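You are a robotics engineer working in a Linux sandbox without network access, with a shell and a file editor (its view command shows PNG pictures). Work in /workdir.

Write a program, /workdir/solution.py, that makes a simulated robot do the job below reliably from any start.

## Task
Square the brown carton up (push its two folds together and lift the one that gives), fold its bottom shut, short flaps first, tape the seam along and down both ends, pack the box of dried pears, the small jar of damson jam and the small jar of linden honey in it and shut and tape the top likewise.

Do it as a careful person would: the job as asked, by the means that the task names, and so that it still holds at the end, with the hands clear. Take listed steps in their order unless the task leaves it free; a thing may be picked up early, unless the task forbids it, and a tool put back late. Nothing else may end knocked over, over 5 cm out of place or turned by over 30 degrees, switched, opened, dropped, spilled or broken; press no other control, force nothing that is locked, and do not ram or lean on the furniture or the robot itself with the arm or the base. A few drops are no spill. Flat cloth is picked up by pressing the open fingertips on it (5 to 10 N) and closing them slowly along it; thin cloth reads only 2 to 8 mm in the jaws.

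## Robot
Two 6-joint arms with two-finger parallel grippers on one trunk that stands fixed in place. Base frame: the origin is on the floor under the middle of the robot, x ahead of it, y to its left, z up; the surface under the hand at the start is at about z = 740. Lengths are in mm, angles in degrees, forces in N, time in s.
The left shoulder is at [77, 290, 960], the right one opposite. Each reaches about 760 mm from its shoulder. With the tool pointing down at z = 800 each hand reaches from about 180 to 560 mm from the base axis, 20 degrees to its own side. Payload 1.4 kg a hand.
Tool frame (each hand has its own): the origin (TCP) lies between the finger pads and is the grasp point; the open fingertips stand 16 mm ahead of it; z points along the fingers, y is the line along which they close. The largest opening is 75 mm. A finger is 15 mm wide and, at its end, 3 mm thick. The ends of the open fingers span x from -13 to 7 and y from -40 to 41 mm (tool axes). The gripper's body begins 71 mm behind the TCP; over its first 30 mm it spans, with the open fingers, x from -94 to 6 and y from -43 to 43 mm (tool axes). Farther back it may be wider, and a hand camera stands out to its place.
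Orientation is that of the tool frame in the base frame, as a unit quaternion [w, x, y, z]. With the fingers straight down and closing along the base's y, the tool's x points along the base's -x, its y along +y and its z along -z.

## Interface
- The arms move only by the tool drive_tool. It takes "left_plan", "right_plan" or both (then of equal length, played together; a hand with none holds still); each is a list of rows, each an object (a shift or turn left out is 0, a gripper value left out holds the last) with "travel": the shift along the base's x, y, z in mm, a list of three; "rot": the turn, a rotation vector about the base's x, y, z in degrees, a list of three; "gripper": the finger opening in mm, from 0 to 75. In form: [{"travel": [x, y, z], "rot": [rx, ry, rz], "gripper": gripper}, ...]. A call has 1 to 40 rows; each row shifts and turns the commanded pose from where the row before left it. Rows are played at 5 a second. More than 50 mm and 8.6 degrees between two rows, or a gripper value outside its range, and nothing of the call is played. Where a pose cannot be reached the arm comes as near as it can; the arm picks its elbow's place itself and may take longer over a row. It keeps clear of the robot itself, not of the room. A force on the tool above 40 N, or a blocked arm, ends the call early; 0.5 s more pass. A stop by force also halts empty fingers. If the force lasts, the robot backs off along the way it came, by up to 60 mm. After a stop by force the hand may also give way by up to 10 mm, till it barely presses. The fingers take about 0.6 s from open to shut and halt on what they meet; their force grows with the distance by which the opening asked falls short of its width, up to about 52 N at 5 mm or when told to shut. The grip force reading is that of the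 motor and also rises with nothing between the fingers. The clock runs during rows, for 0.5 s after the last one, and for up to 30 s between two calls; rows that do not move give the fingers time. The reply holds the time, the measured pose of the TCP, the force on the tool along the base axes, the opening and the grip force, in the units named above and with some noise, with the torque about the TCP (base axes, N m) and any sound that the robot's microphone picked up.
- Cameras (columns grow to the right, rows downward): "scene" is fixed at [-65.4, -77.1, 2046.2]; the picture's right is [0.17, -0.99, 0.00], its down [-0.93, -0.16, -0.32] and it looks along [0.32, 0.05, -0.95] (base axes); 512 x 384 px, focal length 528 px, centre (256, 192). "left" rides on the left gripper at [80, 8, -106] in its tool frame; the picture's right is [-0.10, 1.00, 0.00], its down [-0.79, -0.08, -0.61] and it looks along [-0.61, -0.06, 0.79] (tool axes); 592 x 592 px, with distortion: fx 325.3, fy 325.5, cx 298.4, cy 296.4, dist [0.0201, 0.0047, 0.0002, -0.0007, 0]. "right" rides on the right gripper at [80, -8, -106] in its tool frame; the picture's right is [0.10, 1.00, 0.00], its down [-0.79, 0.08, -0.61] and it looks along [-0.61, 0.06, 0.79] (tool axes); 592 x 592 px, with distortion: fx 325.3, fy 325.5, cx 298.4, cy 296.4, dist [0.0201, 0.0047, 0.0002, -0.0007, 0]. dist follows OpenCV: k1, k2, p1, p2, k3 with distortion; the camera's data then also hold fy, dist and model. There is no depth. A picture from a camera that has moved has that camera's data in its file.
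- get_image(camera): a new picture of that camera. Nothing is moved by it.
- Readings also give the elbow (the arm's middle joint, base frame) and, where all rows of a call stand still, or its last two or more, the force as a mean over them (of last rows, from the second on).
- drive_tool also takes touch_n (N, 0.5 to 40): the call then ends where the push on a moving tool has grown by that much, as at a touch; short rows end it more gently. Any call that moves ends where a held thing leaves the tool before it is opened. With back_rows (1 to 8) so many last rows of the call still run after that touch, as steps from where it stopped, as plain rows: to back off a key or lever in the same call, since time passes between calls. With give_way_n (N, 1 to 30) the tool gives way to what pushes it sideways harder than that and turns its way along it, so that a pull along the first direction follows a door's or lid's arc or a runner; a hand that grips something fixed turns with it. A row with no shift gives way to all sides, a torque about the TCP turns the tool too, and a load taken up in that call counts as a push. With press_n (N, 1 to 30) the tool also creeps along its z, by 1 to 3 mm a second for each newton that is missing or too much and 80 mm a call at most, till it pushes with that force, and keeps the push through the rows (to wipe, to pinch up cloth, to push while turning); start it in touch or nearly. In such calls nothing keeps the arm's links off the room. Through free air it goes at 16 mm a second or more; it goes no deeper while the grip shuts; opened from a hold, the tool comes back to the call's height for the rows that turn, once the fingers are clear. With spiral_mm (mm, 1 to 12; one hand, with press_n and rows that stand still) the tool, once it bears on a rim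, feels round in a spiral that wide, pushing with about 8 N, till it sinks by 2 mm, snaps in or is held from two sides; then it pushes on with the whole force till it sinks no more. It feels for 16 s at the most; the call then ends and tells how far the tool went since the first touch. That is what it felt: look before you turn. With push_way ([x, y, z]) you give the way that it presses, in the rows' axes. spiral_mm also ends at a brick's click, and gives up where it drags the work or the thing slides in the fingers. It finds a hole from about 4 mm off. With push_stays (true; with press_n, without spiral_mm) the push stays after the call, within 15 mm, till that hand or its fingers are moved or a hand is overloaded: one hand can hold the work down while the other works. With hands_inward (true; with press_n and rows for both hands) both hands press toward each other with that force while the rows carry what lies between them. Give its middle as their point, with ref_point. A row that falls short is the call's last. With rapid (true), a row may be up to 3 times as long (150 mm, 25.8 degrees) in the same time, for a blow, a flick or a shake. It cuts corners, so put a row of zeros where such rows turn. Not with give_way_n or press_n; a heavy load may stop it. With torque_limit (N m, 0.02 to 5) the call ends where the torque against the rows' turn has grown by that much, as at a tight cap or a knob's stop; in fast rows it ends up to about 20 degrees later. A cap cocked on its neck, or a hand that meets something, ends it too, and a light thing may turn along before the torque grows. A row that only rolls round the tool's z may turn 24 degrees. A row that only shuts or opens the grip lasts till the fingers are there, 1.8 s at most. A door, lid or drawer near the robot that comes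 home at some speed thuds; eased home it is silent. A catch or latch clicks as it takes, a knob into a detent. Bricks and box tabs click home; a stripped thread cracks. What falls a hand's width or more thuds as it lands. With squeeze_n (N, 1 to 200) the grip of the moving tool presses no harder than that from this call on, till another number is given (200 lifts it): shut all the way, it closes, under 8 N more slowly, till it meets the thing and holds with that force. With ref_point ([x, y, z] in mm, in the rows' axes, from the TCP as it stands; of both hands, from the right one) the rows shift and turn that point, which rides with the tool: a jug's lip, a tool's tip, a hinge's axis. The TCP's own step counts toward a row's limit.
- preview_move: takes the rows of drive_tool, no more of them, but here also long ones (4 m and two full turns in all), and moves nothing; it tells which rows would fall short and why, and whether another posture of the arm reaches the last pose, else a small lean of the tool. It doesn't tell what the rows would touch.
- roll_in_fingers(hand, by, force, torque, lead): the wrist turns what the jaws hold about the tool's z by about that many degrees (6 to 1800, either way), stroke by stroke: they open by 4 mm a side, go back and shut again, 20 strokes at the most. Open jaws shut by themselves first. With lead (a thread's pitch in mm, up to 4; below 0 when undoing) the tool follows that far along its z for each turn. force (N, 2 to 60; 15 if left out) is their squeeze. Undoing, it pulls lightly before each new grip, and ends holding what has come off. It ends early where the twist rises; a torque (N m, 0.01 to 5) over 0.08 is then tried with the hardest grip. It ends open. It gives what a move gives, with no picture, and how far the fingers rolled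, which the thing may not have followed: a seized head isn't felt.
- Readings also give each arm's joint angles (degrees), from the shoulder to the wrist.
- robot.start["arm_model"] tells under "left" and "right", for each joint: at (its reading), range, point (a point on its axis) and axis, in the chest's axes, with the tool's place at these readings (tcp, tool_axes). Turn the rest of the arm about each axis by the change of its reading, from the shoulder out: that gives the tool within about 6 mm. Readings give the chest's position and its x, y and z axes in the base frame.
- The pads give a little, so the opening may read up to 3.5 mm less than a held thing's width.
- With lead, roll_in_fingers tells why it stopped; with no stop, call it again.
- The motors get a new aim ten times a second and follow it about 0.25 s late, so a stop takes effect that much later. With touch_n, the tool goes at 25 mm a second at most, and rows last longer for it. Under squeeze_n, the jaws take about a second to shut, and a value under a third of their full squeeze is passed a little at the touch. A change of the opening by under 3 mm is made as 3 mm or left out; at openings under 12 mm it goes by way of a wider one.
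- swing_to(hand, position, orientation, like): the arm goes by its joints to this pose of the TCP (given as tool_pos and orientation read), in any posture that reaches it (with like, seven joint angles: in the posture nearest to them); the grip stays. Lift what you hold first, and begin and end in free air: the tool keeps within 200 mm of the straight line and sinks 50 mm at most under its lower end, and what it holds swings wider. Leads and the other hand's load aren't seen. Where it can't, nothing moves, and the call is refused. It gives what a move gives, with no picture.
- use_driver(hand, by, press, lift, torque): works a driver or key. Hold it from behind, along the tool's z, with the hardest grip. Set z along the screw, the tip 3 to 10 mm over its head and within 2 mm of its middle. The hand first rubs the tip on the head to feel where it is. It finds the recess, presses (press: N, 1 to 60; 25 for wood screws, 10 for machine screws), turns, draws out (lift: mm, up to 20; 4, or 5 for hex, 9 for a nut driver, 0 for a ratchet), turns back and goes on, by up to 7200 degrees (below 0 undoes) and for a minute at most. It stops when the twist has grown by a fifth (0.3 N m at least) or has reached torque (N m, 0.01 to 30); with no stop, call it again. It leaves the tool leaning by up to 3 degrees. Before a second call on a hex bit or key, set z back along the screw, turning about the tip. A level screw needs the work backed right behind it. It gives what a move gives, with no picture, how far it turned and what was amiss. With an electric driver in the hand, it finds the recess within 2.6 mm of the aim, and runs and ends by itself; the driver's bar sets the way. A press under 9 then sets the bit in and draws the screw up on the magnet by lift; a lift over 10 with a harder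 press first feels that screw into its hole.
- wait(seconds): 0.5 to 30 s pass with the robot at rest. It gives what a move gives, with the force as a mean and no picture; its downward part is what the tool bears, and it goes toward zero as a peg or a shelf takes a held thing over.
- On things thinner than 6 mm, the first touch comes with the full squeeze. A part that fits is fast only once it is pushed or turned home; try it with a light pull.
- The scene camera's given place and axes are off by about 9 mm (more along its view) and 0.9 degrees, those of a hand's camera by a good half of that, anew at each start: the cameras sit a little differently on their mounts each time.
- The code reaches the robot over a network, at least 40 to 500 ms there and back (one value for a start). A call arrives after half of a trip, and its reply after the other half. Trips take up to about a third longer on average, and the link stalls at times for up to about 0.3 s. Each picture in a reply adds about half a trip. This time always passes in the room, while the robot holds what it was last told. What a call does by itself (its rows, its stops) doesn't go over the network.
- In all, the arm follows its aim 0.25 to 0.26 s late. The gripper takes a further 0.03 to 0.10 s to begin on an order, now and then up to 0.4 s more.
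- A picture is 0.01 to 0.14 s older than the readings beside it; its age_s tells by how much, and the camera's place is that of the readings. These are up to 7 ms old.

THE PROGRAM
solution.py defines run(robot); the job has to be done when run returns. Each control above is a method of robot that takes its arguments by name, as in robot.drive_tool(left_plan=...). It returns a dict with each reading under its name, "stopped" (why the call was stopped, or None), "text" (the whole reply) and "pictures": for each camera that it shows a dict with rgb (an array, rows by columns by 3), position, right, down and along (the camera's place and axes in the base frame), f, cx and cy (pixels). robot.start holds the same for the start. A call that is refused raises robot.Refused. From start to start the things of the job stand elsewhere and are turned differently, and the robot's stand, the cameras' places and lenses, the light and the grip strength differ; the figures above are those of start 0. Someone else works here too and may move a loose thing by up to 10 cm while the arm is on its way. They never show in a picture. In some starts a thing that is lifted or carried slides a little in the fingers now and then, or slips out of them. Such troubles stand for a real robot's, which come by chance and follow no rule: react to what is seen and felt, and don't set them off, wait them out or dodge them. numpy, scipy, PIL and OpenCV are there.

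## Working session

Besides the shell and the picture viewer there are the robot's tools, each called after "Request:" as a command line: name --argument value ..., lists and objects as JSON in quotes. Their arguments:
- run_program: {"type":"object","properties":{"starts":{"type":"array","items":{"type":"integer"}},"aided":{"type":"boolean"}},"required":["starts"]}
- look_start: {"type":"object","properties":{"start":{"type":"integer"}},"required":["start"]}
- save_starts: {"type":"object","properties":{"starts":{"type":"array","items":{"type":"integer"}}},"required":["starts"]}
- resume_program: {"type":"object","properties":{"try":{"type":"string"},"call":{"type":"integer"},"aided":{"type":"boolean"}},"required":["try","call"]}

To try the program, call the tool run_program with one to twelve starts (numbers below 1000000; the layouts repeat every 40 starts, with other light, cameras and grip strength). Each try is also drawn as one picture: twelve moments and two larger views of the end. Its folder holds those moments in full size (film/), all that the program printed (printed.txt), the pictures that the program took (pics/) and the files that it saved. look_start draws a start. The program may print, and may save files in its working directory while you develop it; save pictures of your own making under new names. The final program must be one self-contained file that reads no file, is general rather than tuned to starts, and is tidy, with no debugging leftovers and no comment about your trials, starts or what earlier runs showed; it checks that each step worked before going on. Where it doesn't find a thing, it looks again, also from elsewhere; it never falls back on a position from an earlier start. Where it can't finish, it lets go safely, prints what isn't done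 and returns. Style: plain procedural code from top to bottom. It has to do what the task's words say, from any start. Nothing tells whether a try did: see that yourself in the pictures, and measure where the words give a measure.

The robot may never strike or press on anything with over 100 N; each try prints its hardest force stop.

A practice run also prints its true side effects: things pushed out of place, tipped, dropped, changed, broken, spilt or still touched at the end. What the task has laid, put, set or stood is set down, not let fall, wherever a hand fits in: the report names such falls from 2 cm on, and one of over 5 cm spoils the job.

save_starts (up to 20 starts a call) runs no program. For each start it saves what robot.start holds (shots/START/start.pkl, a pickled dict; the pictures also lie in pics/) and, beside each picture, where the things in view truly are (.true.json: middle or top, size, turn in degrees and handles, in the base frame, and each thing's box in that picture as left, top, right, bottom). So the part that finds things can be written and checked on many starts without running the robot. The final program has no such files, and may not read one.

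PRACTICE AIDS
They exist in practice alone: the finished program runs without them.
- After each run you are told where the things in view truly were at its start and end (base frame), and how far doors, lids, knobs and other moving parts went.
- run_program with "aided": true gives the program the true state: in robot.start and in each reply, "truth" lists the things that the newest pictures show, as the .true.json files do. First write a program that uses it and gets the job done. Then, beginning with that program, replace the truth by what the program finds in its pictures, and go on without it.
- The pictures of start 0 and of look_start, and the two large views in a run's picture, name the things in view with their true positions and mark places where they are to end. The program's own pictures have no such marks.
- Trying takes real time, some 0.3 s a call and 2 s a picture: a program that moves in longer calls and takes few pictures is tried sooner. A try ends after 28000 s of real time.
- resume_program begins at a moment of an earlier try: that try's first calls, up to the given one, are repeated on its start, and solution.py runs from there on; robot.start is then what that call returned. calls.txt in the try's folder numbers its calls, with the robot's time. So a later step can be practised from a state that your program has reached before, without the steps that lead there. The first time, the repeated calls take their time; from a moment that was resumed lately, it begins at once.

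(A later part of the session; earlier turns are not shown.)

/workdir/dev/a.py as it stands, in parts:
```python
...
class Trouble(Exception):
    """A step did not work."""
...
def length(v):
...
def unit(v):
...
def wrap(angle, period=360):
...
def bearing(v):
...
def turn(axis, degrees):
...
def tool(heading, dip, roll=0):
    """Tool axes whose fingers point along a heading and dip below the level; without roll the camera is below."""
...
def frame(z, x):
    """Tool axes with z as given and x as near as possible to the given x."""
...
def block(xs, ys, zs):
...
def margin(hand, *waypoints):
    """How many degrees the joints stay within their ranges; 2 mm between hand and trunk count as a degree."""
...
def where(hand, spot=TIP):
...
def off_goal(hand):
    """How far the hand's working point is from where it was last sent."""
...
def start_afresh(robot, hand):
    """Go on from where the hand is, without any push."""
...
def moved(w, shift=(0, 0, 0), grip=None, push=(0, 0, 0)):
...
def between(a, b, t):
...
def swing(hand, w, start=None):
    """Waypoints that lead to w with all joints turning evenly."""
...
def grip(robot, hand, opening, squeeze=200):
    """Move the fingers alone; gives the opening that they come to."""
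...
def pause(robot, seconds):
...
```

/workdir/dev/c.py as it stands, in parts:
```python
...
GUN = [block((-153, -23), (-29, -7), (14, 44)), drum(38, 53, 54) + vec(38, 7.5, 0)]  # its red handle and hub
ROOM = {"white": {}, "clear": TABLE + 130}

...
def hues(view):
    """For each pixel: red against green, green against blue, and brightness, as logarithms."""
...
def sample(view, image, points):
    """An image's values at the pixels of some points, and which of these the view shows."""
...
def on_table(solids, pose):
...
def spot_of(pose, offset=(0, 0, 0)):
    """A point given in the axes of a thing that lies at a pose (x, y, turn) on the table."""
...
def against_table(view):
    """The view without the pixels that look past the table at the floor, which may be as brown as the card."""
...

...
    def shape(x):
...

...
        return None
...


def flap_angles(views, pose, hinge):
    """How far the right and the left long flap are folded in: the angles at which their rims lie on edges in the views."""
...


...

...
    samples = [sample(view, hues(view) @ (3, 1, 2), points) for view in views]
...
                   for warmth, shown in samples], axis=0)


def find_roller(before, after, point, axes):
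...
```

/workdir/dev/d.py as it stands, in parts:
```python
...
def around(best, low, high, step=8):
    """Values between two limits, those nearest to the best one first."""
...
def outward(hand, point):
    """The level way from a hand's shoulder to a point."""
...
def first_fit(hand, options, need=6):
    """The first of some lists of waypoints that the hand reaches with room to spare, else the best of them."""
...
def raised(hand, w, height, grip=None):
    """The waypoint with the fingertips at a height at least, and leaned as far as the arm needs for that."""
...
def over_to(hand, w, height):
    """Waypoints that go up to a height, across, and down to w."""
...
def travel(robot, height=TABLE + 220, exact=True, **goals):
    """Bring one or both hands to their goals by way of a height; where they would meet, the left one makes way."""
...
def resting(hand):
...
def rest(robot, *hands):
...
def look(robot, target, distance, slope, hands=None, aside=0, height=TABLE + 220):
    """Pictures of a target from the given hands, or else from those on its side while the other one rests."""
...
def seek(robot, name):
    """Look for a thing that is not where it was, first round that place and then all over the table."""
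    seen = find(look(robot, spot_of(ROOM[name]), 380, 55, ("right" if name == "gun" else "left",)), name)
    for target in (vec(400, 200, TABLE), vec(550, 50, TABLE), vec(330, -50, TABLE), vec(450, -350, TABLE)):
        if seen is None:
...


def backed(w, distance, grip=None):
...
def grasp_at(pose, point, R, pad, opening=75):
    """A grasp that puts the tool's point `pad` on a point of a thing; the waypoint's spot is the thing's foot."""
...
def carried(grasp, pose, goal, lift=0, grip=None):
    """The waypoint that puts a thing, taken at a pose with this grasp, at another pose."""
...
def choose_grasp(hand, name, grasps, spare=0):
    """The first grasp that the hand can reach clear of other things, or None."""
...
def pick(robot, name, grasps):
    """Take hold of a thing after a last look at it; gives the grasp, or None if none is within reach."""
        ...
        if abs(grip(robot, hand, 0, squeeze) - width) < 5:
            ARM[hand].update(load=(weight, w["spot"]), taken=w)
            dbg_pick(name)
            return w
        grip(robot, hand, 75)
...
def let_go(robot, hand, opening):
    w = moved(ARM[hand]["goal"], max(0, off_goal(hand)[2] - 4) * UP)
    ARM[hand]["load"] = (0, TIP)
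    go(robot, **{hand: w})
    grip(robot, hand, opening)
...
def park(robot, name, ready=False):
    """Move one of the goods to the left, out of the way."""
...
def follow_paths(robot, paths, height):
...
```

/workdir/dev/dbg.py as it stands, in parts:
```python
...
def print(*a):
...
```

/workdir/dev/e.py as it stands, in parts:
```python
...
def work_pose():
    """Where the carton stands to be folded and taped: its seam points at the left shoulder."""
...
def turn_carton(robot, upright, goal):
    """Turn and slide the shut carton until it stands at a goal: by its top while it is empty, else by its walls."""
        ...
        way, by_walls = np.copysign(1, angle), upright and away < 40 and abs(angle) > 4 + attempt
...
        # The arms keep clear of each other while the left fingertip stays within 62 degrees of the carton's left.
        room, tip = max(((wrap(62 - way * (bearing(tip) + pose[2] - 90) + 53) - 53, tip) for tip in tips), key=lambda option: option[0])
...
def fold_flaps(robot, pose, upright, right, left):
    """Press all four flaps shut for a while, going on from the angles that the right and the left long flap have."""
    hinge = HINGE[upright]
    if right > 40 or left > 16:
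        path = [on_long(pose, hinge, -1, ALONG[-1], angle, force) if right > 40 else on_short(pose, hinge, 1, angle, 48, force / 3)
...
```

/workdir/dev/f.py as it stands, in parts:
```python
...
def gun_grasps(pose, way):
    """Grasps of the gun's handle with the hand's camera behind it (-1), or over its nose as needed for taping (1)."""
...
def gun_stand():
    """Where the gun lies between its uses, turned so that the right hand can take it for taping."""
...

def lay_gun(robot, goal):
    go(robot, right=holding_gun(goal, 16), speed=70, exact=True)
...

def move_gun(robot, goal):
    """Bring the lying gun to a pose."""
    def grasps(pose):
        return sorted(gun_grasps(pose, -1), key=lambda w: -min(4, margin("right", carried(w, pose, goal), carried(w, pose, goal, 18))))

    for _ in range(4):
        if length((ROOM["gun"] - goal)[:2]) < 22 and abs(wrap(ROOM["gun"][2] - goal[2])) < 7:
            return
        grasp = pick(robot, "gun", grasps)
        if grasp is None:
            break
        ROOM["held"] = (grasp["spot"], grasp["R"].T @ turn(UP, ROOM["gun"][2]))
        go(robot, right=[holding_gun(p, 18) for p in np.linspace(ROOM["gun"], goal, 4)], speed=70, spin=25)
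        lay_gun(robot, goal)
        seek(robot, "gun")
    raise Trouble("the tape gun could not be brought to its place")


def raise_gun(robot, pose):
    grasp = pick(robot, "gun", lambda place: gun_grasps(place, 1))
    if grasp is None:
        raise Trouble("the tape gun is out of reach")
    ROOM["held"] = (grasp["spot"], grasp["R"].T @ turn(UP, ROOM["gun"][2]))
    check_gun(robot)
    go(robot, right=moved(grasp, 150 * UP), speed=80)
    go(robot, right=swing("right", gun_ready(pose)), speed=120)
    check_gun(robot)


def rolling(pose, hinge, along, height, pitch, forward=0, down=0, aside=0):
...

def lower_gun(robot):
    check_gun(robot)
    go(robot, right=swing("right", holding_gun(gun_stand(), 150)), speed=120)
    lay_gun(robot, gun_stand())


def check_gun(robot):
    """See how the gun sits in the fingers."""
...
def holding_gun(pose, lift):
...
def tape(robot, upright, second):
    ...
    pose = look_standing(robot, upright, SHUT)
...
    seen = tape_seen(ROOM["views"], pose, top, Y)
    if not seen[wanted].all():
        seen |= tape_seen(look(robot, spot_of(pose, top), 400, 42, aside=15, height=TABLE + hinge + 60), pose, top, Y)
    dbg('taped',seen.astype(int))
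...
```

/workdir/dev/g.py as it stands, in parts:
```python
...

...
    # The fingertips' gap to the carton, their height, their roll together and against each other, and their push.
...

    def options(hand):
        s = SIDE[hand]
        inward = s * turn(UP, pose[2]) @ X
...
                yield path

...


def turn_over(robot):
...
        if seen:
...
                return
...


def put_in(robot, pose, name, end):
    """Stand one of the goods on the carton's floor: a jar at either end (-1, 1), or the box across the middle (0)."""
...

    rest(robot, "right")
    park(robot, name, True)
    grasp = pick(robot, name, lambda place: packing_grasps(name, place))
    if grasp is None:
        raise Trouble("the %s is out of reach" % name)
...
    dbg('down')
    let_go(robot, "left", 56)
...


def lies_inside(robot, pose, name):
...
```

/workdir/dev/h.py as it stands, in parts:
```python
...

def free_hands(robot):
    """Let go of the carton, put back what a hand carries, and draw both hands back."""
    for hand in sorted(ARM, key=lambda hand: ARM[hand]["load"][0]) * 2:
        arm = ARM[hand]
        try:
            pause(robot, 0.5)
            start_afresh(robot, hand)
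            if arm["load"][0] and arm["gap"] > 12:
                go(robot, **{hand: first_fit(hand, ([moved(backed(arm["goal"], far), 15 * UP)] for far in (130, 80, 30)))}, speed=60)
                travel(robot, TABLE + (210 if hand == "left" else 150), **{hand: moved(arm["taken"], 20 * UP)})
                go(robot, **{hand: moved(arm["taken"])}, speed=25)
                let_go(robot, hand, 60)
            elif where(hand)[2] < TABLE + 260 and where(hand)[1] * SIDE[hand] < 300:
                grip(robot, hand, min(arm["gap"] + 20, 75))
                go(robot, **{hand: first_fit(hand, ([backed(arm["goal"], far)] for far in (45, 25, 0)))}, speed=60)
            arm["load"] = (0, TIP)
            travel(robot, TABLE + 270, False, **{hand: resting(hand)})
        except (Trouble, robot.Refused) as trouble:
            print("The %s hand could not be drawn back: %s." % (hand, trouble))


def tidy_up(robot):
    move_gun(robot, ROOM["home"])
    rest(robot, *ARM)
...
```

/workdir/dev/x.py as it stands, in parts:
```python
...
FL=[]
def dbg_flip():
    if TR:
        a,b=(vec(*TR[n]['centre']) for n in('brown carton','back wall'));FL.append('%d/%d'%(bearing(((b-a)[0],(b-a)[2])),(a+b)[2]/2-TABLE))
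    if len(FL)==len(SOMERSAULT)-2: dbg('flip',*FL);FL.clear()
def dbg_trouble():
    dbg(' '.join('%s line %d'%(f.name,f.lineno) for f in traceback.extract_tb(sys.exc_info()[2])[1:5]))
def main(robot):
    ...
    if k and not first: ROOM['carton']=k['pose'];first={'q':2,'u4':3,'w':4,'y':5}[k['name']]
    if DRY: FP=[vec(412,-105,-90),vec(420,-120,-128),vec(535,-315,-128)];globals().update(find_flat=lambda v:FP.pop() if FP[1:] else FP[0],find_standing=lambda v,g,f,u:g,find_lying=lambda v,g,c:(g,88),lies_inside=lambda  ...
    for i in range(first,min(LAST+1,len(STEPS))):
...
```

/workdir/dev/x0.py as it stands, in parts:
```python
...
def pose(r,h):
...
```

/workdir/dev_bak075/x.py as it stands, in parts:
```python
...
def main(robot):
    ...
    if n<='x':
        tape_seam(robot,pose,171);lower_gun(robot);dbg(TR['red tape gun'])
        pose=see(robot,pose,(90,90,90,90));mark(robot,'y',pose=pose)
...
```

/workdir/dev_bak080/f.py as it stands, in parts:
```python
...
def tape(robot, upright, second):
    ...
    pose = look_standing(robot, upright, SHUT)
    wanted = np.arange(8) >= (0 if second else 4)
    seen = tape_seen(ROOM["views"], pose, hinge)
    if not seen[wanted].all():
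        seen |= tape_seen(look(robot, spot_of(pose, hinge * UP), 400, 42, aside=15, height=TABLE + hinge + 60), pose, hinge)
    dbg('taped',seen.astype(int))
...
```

```bash
cd /workdir/tmp && cat > e1.py <<'E'
from ed import *
sub('e','''        tips = [s * vec(*tip, top) for tip in ((-66 * way, 74), (104, 42 * way)) for s in (1, -1)] if by_walls else block((-80, 80), (-53, 53), (top,))
''','''        holds = ((-66 * way, 74), (104, 42 * way)) if by_walls else ((-80, 53), (80, 53))
        tips = [vec(s * along, s * aside, top) for along, aside in holds for s in (1, -1)]
''')
sub('c','def flap_angles(','''def find_tumbled(views, guess):
    """The pose of the carton with one end taped shut, and how many quarter turns toward the robot would set it upright."""
    def shape(x):
        return on_table([block((-103.5, 103.5), (-x[3] / 2, x[3] / 2), (0, 322 - x[3]))], x)

    x, share = fit([against_table(view) for view in views], "card", shape, (*guess, 161), (12, 12, 5, 12))
    dbg_fit('tumbled',x,share)
    if share < 0.85:
        return None
    if x[3] < 163:
        return x[:3], 2 if tape_seen(views, x, vec(0, 0, 175), Y).sum() > 4 else 0
    return x[:3], 1 if tape_seen(views, x, vec(0, -87, 73), UP).sum() > 4 else -1


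def flap_angles(''')
put('c','''
def tape_seen(views, pose, middle, across):
    """For each of eight stretches of a seam, whether a view shows it more orange or shinier than the card on both sides."""
    points = on_table([middle + block(range(-88, 89, 25), (-45, -12, 12, 45), (0,)) @ [X, across, UP]], pose)[0].reshape(8, 4, 3)
    samples = [sample(view, hues(view) @ (3, 1, 2), points) for view in views]
    return np.any([(warmth @ (-0.5, 0.5, 0.5, -0.5) > 0.27) & (warmth[:, 1:3].max(1) > warmth[:, ::3].max(1) + 0.15) & shown.all(1)
                   for warmth, shown in samples], axis=0)
''')
sub('f','tape_seen(ROOM["views"], pose, hinge)','tape_seen(ROOM["views"], pose, top, Y)','height=TABLE + hinge + 60), pose, hinge)','height=TABLE + hinge + 60), pose, top, Y)',
'''    wanted = np.arange(8) >= (0 if second else 4)''','''    top, wanted = (hinge + BOARD) * UP, np.arange(8) >= (0 if second else 4)''','look(robot, spot_of(pose, hinge * UP), 400','look(robot, spot_of(pose, top), 400')
import re
p='/workdir/dev/g.py';s=open(p).read()
s=s[:s.index("# The fingertips' gap")]+'''def tumble(robot, pose, turns):
    """Lift the carton by a fingertip on each end, a little off its middle, ease it through a quarter turn and set it down."""
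    ahead, start, high, end = (24, 108, 158, 96) if turns == 2 else (-2 * turns, 73, 127, 84)
    # The fingertips' gap to the carton, their height, their roll together and against each other, and their push.
    steps = ((22, start, -27, 0, 0), (6, start, -27, 0, 0), (0, start, -27, 0, 2), (0, start, -27, 0, 7), (0, high, -27, 0, 7),
             (0, high, 27, 0, 7), (0, high, 12, 20, 7), (0, high, 12, -20, 7), (0, high, 12, 20, 7), (0, high - 8, 20, 0, 7),
             (0, end + 8, 27, 0, 7), (0, end - 2, 27, 0, 5), (0, end - 2, 27, 0, 0), (28, end + 4, 27, 0, 0), (28, 205, 0, 0, 0))

    def options(hand):
        s = SIDE[hand]
        inward = s * turn(UP, pose[2]) @ X
        for aside, dip in sorted(itertools.product(range(0, 31, 6), range(12, 33, 4)), key=length):
            path = [at(spot_of(pose, (0, ahead, height)) - (104 + away) * inward,
                       tool(bearing(inward) + s * aside, dip, s * (np.sign(turns) * roll - 70) + rub), 0, force * inward)
                    for away, height, roll, rub, force in steps]
            if min(map(hand_room, path)) > 8 and min((HAND @ w["R"].T + w["p"])[:, 2].min() for w in path) > TABLE + 10:
                yield path

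    follow_paths(robot, {hand: first_fit(hand, options(hand)) for hand in ARM}, TABLE + HINGE[False] + 40)


def turn_over(robot):
    """Turn the bottom-up carton upright in two quarter turns."""
    if "tumbling" not in ROOM:
        ROOM["tumbling"] = turn_carton(robot, False, vec(ROOM["work"] - 12, -70, -94))
    for aside in (-20, -20, -20, 0, 20, 0, -20):
        seen = find_tumbled(look(robot, spot_of(ROOM["carton"], 90 * UP), 440, 50, None, aside, TABLE + 230), ROOM["carton"])
        if seen:
            ROOM["carton"], turns = seen
            dbg('turns',turns)
            if not turns:
                return
            tumble(robot, *seen)
    raise Trouble("the carton did not come upright")


'''+s[s.index('def put_in'):]
open(p,'w').write(s)
put('g','''
def put_in(robot, pose, name, end):
    """Stand one of the goods on the carton's floor: a jar at either end (-1, 1), or the box across the middle (0)."""
    def inside(height, along=62):
        return at(spot_of(pose, (along * end, 0 if end else -8, 2 * BOARD + height)), tool(pose[2] + 90 + 90 * end, 90), spot=grasp["spot"])

    rest(robot, "right")
    park(robot, name, True)
    grasp = pick(robot, name, lambda place: packing_grasps(name, place))
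    if grasp is None:
        raise Trouble("the %s is out of reach" % name)
    high = TABLE + HINGE[True] + 155
    go(robot, left=raised("left", grasp, TABLE + 130), speed=100)
    go(robot, left=over_to("left", raised("left", inside(0, 38), high - 5), high), speed=120, exact=True)
    for w in (raised("left", inside(125, 42), 0), inside(72), inside(40), inside(15)):
        go(robot, left=[w, w], speed=45)
        if off_goal("left")[2] > 14:
            raise Trouble("the %s met something on its way into the carton" % name)
        go(robot, left=w, exact=True)
    go(robot, left=inside(-3), speed=25)
    dbg('down')
    let_go(robot, "left", 56)
    go(robot, left=raised("left", inside(135), 0), speed=80)
''')
sub('dbg','''FL=[]
def dbg_flip():
    if TR:
        a,b=(vec(*TR[n]['centre']) for n in('brown carton','back wall'));FL.append('%d/%d'%(bearing(((b-a)[0],(b-a)[2])),(a+b)[2]/2-TABLE))
    if len(FL)==len(SOMERSAULT)-2: dbg('flip',*FL);FL.clear()
''','','tape_seen=lambda v,p,h:','find_tumbled=lambda v,g,T=[0,1,2]:(g,T.pop()),tape_seen=lambda v,p,h,a:')
E
python3 e1.py; cat > t66.py <<'E'
from W import *
import L
def f(work,dx,dy,dyaw,turns):
    reset(work,work+142);ROOM['gun']=gun_stand();ROOM[BOX]=vec(work,228,0);p=vec(work+dx,-70+dy,-94+dyaw)
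    look(Ideal(), spot_of(p, 90 * UP), 440, 50, None, -20, TABLE + 230)
    tumble(Ideal(),p,turns)
    if dx>0 and dy>0 and dyaw>0: print(turns,[(round(bearing(ARM[h]['R'][:,2])),round(-np.degrees(np.arcsin(ARM[h]['R'][2,2])))) for h in ARM])
ALL[0]=1
for t in (2,1,-1): sweep(f,list(itertools.product((385,429),(-20,15),(-15,15),(-5,5),(t,))))
E
python3 t66.py
```

```text
!! dbg 0 x FL=[]
def dbg_flip():
    if TR:
        a,b=(vec(*TR[n]['centre']) fo
!! dbg 0 x tape_seen=lambda v,p,h:
2 [(-65, 20), (85, 12)]
2 [(-65, 20), (85, 12)]
- [  7   8  65  97 276 167 999]
follow_paths:376 [  7   8  62  97  48 167 999]
follow_paths:377 [ 23   6 186 253  49 198 999]
1 [(-77, 28), (85, 16)]
1 [(-77, 28), (85, 16)]
- [  7   8  65  97 276 167 999]
follow_paths:376 [  7   8  65  97  65 167 999]
follow_paths:377 [ 26   7 181 252  65 197 999]
-1 [(-71, 32), (85, 12)]
-1 [(-71, 32), (85, 12)]
- [  7   8  65  97 276 167 999]
follow_paths:376 [  7   7  63  97  97 167 999]
follow_paths:377 [ 22   6 183 256  63 198 999]
```

```bash
cd /workdir && cd tmp && python3 - <<'E'
from ed import *
import re
s=open('../dev/x.py').read()
s=re.sub(r'FL=\[\]\ndef dbg_flip.*?FL.clear\(\)\n','',s,flags=re.S).replace('tape_seen=lambda v,p,h:','find_tumbled=lambda v,g,T=[0,1,2]:(g,T.pop()),tape_seen=lambda v,p,h,a:')
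open('../dev/x.py','w').write(s)
from L import *
G=[];F=[]
for s in range(40):
    T=layout(s)
    if 'red tape gun' in T: G.append((*T['red tape gun']['centre'][:2],T['red tape gun']['yaw']))
    if 'carton leaflet' in T: t=T['carton leaflet'];F.append((*t['centre'][:2],t['yaw'],*t['size']))
for A in(G,F): print(len(A),np.percentile(A,(0,10,50,90,100),axis=0).T.round())
E
cd ..; grep -h "'near'" runs/079_*/out.txt runs/080_*/out.txt | sed -e "s/.*'right': \(-[0-9]*\).*/\1/" | sort -n | tr '\n' ' '
```

```text
20 [[ 357.  398.  450.  519.  577.]
 [-588. -564. -476. -410. -401.]
 [ -12.   -5.   10.   22.   32.]]
4 [[ 642.  658.  714.  764.  778.]
 [-313. -288. -168. -102. -101.]
 [ -94.  -94.  -92.  -84.  -80.]
 [ 420.  420.  420.  420.  420.]
 [ 193.  193.  193.  193.  193.]
 [ 265.  265.  265.  265.  265.]]
-800 -800 -800 -800 -800 -800 -800 -800 -800 -800 -800 -800 -800 -792 -788 -784 -768 -736 -732 -732 
```

```bash
cd /workdir/tmp && cat > t67.py <<'E'
from W import *
import L
for work in (385,429):
  reset(work,work+142);ROOM['gun']=gun_stand();g=choose_grasp('right','gun',gun_grasps(ROOM['gun'],1));ROOM["held"] = (g["spot"], g["R"].T @ turn(UP, ROOM["gun"][2]))
  gp=lambda w:(GP@ROOM['held'][1].T+ROOM['held'][0])@w['R'].T+w['p']
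  for lift,dx,y,psi,h in ((150,0,0,0,0),(30,30,-430,-70,50),(30,30,-430,-55,50),(30,50,-400,-60,40),(40,40,-380,-55,50)):
    up=rolling(vec(work+dx,y,psi),0,0,h,100) if h else gun_ready(work_pose())
    P=[moved(g,lift*UP)];P+=swing('right',up,P[0])
    print(work,lift,dx,y,psi,'m',round(margin('right',*P)),round(margin('right',*[between(up,gun_ready(work_pose()),t) for t in(0,.3,.6,1)])),'z',[int(gp(w)[:,2].min()-740) for w in P],'x',[int(gp(w)[:,0].max()-work) for w in P],up['p'].round())
E
python3 t67.py
```

```text
385 150 0 0 0 m 23 28 z [150, 163, 169, 173, 178, 177, 169] x [144, 139, 105, 114, 125, 108, 90] [ 424. -306. 1106.]
385 30 30 -430 -70 m 20 20 z [30, 34, 36, 37, 39, 46, 43, 38] x [144, 149, 134, 106, 110, 114, 102, 97] [ 443. -490.  975.]
385 30 30 -430 -55 m 6 6 z [30, 39, 44, 47, 50, 54, 50, 38] x [144, 151, 134, 113, 136, 139, 127, 124] [ 458. -480.  975.]
385 30 50 -400 -60 m 16 16 z [30, 33, 34, 34, 35, 40, 36, 28] x [144, 152, 138, 117, 139, 147, 137, 136] [ 473. -454.  965.]
385 40 40 -380 -55 m 13 13 z [40, 45, 47, 48, 49, 53, 48, 38] x [144, 151, 136, 117, 143, 148, 137, 134] [ 468. -430.  975.]
429 150 0 0 0 m 19 32 z [150, 162, 167, 170, 173, 179, 174, 169] x [144, 140, 114, 101, 125, 124, 104, 90] [ 468. -306. 1106.]
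429 30 30 -430 -70 m 25 25 z [30, 35, 36, 36, 37, 43, 41, 38] x [144, 147, 130, 101, 112, 116, 103, 97] [ 487. -490.  975.]
429 30 30 -430 -55 m 11 11 z [30, 39, 45, 47, 49, 54, 49, 38] x [144, 150, 132, 112, 137, 141, 128, 124] [ 502. -480.  975.]
429 30 50 -400 -60 m 20 20 z [30, 34, 35, 35, 34, 39, 35, 28] x [144, 150, 134, 115, 140, 147, 138, 136] [ 517. -454.  965.]
429 40 40 -380 -55 m 17 17 z [40, 46, 48, 48, 48, 52, 47, 38] x [144, 150, 132, 115, 143, 149, 138, 134] [ 512. -430.  975.]
```

```bash
cd /workdir/tmp && cat > e1.py <<'E'
from ed import *
put('f','''
def gun_grasps(pose, way, places, tilts):
    """Grasps of the gun's handle with the hand's camera behind it (-1), or over its nose as needed for taping (1)."""
    nose = turn(UP, pose[2]) @ X
    return [grasp_at(pose, vec(along, -18 * ROOM["face"], 7), frame(nose * np.tan(np.radians(tilt)) - UP, way * nose), TIP)
            for along in places for tilt in tilts]
''','''
def move_gun(robot, goal):
    """Bring the lying gun to a pose, the right way up."""
    def grasps(pose):
        return sorted(gun_grasps(pose, -1, (-60, -80, -100), around(15, -15, 45, 6)) + gun_grasps(pose, 1, (-52, -80), around(1, -23, 13, 6)),
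                      key=lambda w: -min(4, margin("right", carried(w, pose, aim), carried(w, pose, aim, 18))) // 4)

    if ROOM.pop("taken", None) == "gun":
        ROOM["fell"] = True
        seek(robot, "gun")
    for _ in range(9):
        aim = goal if ROOM["face"] > 0 else vec(455, -520, 60)
        if length((ROOM["gun"] - aim)[:2]) < 22 and abs(wrap(ROOM["gun"][2] - aim[2])) < 7:
            if ROOM["face"] > 0:
                ROOM["fell"] = False
                return
            flip_gun(robot)
        elif pick(robot, "gun", grasps):
            carry_gun(robot, aim)
        else:
            hook_gun(robot)
        seek(robot, "gun")
    raise Trouble("the tape gun could not be brought to its place")
''','''
def raise_gun(robot, pose):
    """Take the gun for taping, turn it nose down close over the table, and lift it beside the carton."""
    if not pick(robot, "gun", lambda place: gun_grasps(place, 1, (-52,), (1, 6, -4, 11))):
        raise Trouble("the tape gun is out of reach")
    check_gun(robot)
    go(robot, right=holding_gun(ROOM["gun"], 30), speed=60)
    go(robot, right=swing("right", gun_on_end()), speed=120)
    check_gun(robot)
    go(robot, right=gun_ready(pose), speed=90)
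''','''
def lower_gun(robot):
    check_gun(robot)
    go(robot, right=gun_on_end(), speed=90)
    go(robot, right=swing("right", holding_gun(gun_stand(), 30)), speed=120)
    lay_gun(robot, gun_stand())
''')
sub('f','def lay_gun(robot','''def gun_on_end():
    return rolling(vec(ROOM["work"] + 25, -420, -68), 0, 0, 48, 100)


def lay_gun(robot''','def move_gun(robot','''def carry_gun(robot, goal):
    """Carry the held gun close over the table, as far toward a pose as the arm allows, and lay it down."""
    start, angle = ROOM["gun"], wrap(goal[2] - ROOM["gun"][2])
    ends = [vec(*(start + share * (goal - start))[:2], start[2] + part * whole)
            for share in (1, 0.6, 0.3) for part in (1, 0.6, 0.3, 0) for whole in (angle, angle - np.copysign(360, angle))
            if abs(whole) < 250]
    paths = [[holding_gun(p, 18) for p in np.linspace(start, end, 9)] for end in ends]
    best = np.argmax([min(2, margin("right", *path)) for path in paths])
    go(robot, right=paths[best], speed=70, spin=25)
    lay_gun(robot, ends[best])


def hook_gun(robot):
    """Draw the gun's handle nearer with a fingertip behind it."""
    pose, ahead = ROOM["gun"], unit(outward("right", ROOM["gun"]))
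    across = turn(UP, pose[2]) @ Y
    behind, handle = np.copysign(1, across @ ahead) * across, spot_of(pose, (-70, -18 * ROOM["face"], 15))

    def options():
        for dip, roll in itertools.product(range(83, 40, -7), (0, 90 * np.sign(-across @ ahead))):
            start, end = handle + (32 + 30 * (behind @ ahead) / np.tan(np.radians(dip))) * behind, handle - 85 * unit(behind + 0.7 * ahead)
            yield [at(point, tool(bearing(ahead), dip, roll), 0) for point in (start + 50 * UP, start, end, end + 12 * behind + 60 * UP)]

    follow_paths(robot, {"right": first_fit("right", options(), 3)}, ROOM["clear"])
    ROOM["gun"] = pose - 30 * ahead


def flip_gun(robot):
    """Slide a finger under the handle of the overturned gun, lift it, roll it over and lay it down."""
    def handle(pose, height, roll):
        return at(spot_of(pose, (-75, 18, height)), tool(pose[2] - 90, 28, roll), spot=-8 * UP)

    def scoop(pose, roll):
        return [at(spot_of(pose, (-75, aside, height)), tool(pose[2] - 90, 28, roll), 62, -push * UP, TIP - 31 * np.sign(roll) * Y)
                for aside, height, push in ((65, 20, 0), (55, 3, 2), (6, 3, 2))]

    start, end = ROOM["gun"], ROOM["gun"] + (50, 160, 10)
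    follow_paths(robot, {"right": scoop(start, -90)}, TABLE + 130)
    if abs(grip(robot, "right", 0) - 30) > 6:
        raise Trouble("the overturned tape gun was not taken hold of")
    ROOM["taken"] = "gun"
    go(robot, right=[handle(start, 135, -90), handle(start, 135, 0), handle(end, 135, 90), handle(end, 72, 90)], speed=60)
    grip(robot, "right", 62)
    go(robot, right=scoop(end, 90)[::-1], speed=40)
    ROOM["gun"] = vec(*spot_of(end, -150 * X)[:2], end[2] - 180)


def move_gun(robot''',
'''    hinge = HINGE[upright]
    move_gun''','''    hinge, ROOM["clear"] = HINGE[upright], TABLE + HINGE[upright] + 70
    move_gun''')
sub('d','''            ARM[hand].update(load=(weight, w["spot"]), taken=w)
''','''            ARM[hand].update(load=(weight, w["spot"]), taken=w)
            ROOM.update(taken=name, held=(w["spot"], w["R"].T @ turn(UP, seen[2])))
''','''    ARM[hand]["load"] = (0, TIP)
    go(robot, **{hand: w})''','''    ARM[hand]["load"], ROOM["taken"] = (0, TIP), None
    go(robot, **{hand: w})''','vec(450, -350, TABLE)):','vec(550, -400, TABLE)):')
sub('c','"clear": TABLE + 130}','"clear": TABLE + 130, "face": 1, "fell": False}')
put('h','''
def free_hands(robot):
    """Let go of the carton, put back what a hand carries, and draw both hands back."""
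    for k, hand in enumerate(sorted(ARM, key=lambda hand: ARM[hand]["load"][0]) * 2):
        arm, aside = ARM[hand], 30 * (k > 1) * SIDE[hand] * Y
        if k > 1 and length(where(hand, 0 * UP) - resting(hand)["p"]) < 30:
            continue
        try:
            pause(robot, 0.5)
            start_afresh(robot, hand)
            if arm["load"][0] and arm["gap"] > 12:
                go(robot, **{hand: first_fit(hand, ([moved(backed(arm["goal"], far), 15 * UP)] for far in (130, 80, 30, 0)))}, speed=60)
                travel(robot, TABLE + (250 if hand == "left" else 150), False, **{hand: raised(hand, moved(arm["taken"], 110 * UP), 0)})
                go(robot, **{hand: moved(arm["taken"])}, speed=28)
                let_go(robot, hand, 60)
            elif not arm["load"][0] and where(hand)[2] < TABLE + 260:
                grip(robot, hand, min(arm["gap"] + 20, 75))
                go(robot, **{hand: first_fit(hand, ([moved(backed(arm["goal"], far), aside)] for far in (45, 25, 0)))}, speed=60)
            arm["load"] = (0, TIP)
            travel(robot, TABLE + 270, False, **{hand: resting(hand)})
        except (Trouble, robot.Refused) as trouble:
            print("The %s hand could not be drawn back: %s." % (hand, trouble))
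''')
E
python3 e1.py; cat > t67.py <<'E'
from W import *
import L
L.grip=lambda r,h,o,s=0:o or 30
def f(dx,dy,da):
    reset(400,650);ROOM['face']=-1;ROOM['gun']=vec(455+dx,-520+dy,60+da);flip_gun(Ideal())
ALL[0]=1;sweep(f,list(itertools.product((-14,14),(-14,14),(-6,6))))
reset(415,700);ROOM['face']=1;aim=gun_stand()
for x,y in ((400,-420),(480,-420),(540,-420),(580,-420),(620,-350),(660,-350),(560,-550),(560,-200)):
    o=''
    for a in range(-180,180,15):
        p=ROOM['gun']=vec(x,y,a);g=choose_grasp('right','gun',gun_grasps(p,-1,(-60,-80,-100),around(15,-15,45,6))+gun_grasps(p,1,(-52,-80),around(1,-23,13,6)))
        if g: o+='G'
        else:
            try: hook_gun(Ideal());o+='h'
            except Trouble: o+='.'
    print(x,y,o)
E
python3 t67.py
```

```text
follow_paths:377 [ 27   3 565 491 297 175 999] R(-14, 14, -6)
follow_paths:378 [ 27   1 665 522 239 175 999] R(-14, 14, -6)
flip_gun:72 [ 27  15 572 519 181 175 999]
flip_gun:74 [ 27  -6 564 518 156 175 999] R(-14, 14, -6)
400 -420 GGGGGGGGGGGGGGGGGGGGGGGG
480 -420 GGGGGGGGGGGGGGGGGGGGGGGG
540 -420 GGGGGGGGGGGGGGGGGGGGGGGG
580 -420 hGGGGGGGGGGGGGGGhhhhhhhh
620 -350 hhhhhhhGGGGGGGGGhhhhhhhh
660 -350 hhhhhhhhGGGGGGGGhhhhhhhh
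560 -550 hhhhhhGGGGGGGGGhhhhhhhhh
560 -200 GGGGGGGGGGGGGGGGGGhhGGGG
```

```bash
cd /workdir && wc -l dev/*.py && cat mk.sh
```

```text
   341 dev/a.py
   115 dev/b.py
   293 dev/c.py
   462 dev/d.py
   106 dev/dbg.py
    33 dev/dry.py
   257 dev/e.py
   223 dev/f.py
    83 dev/g.py
    40 dev/geo.py
    70 dev/h.py
    64 dev/kin.py
   143 dev/move.py
    25 dev/x.py
    25 dev/x0.py
    11 dev/x1.py
    17 dev/x2.py
    16 dev/x_sq.py
  2324 total
cd /workdir; cat $(ls dev/[a-h].py) dev/dbg.py "$@" > solution.py; [ -n "$NODRY" ] && python3 -m py_compile solution.py || python3 dev/dry.py
```

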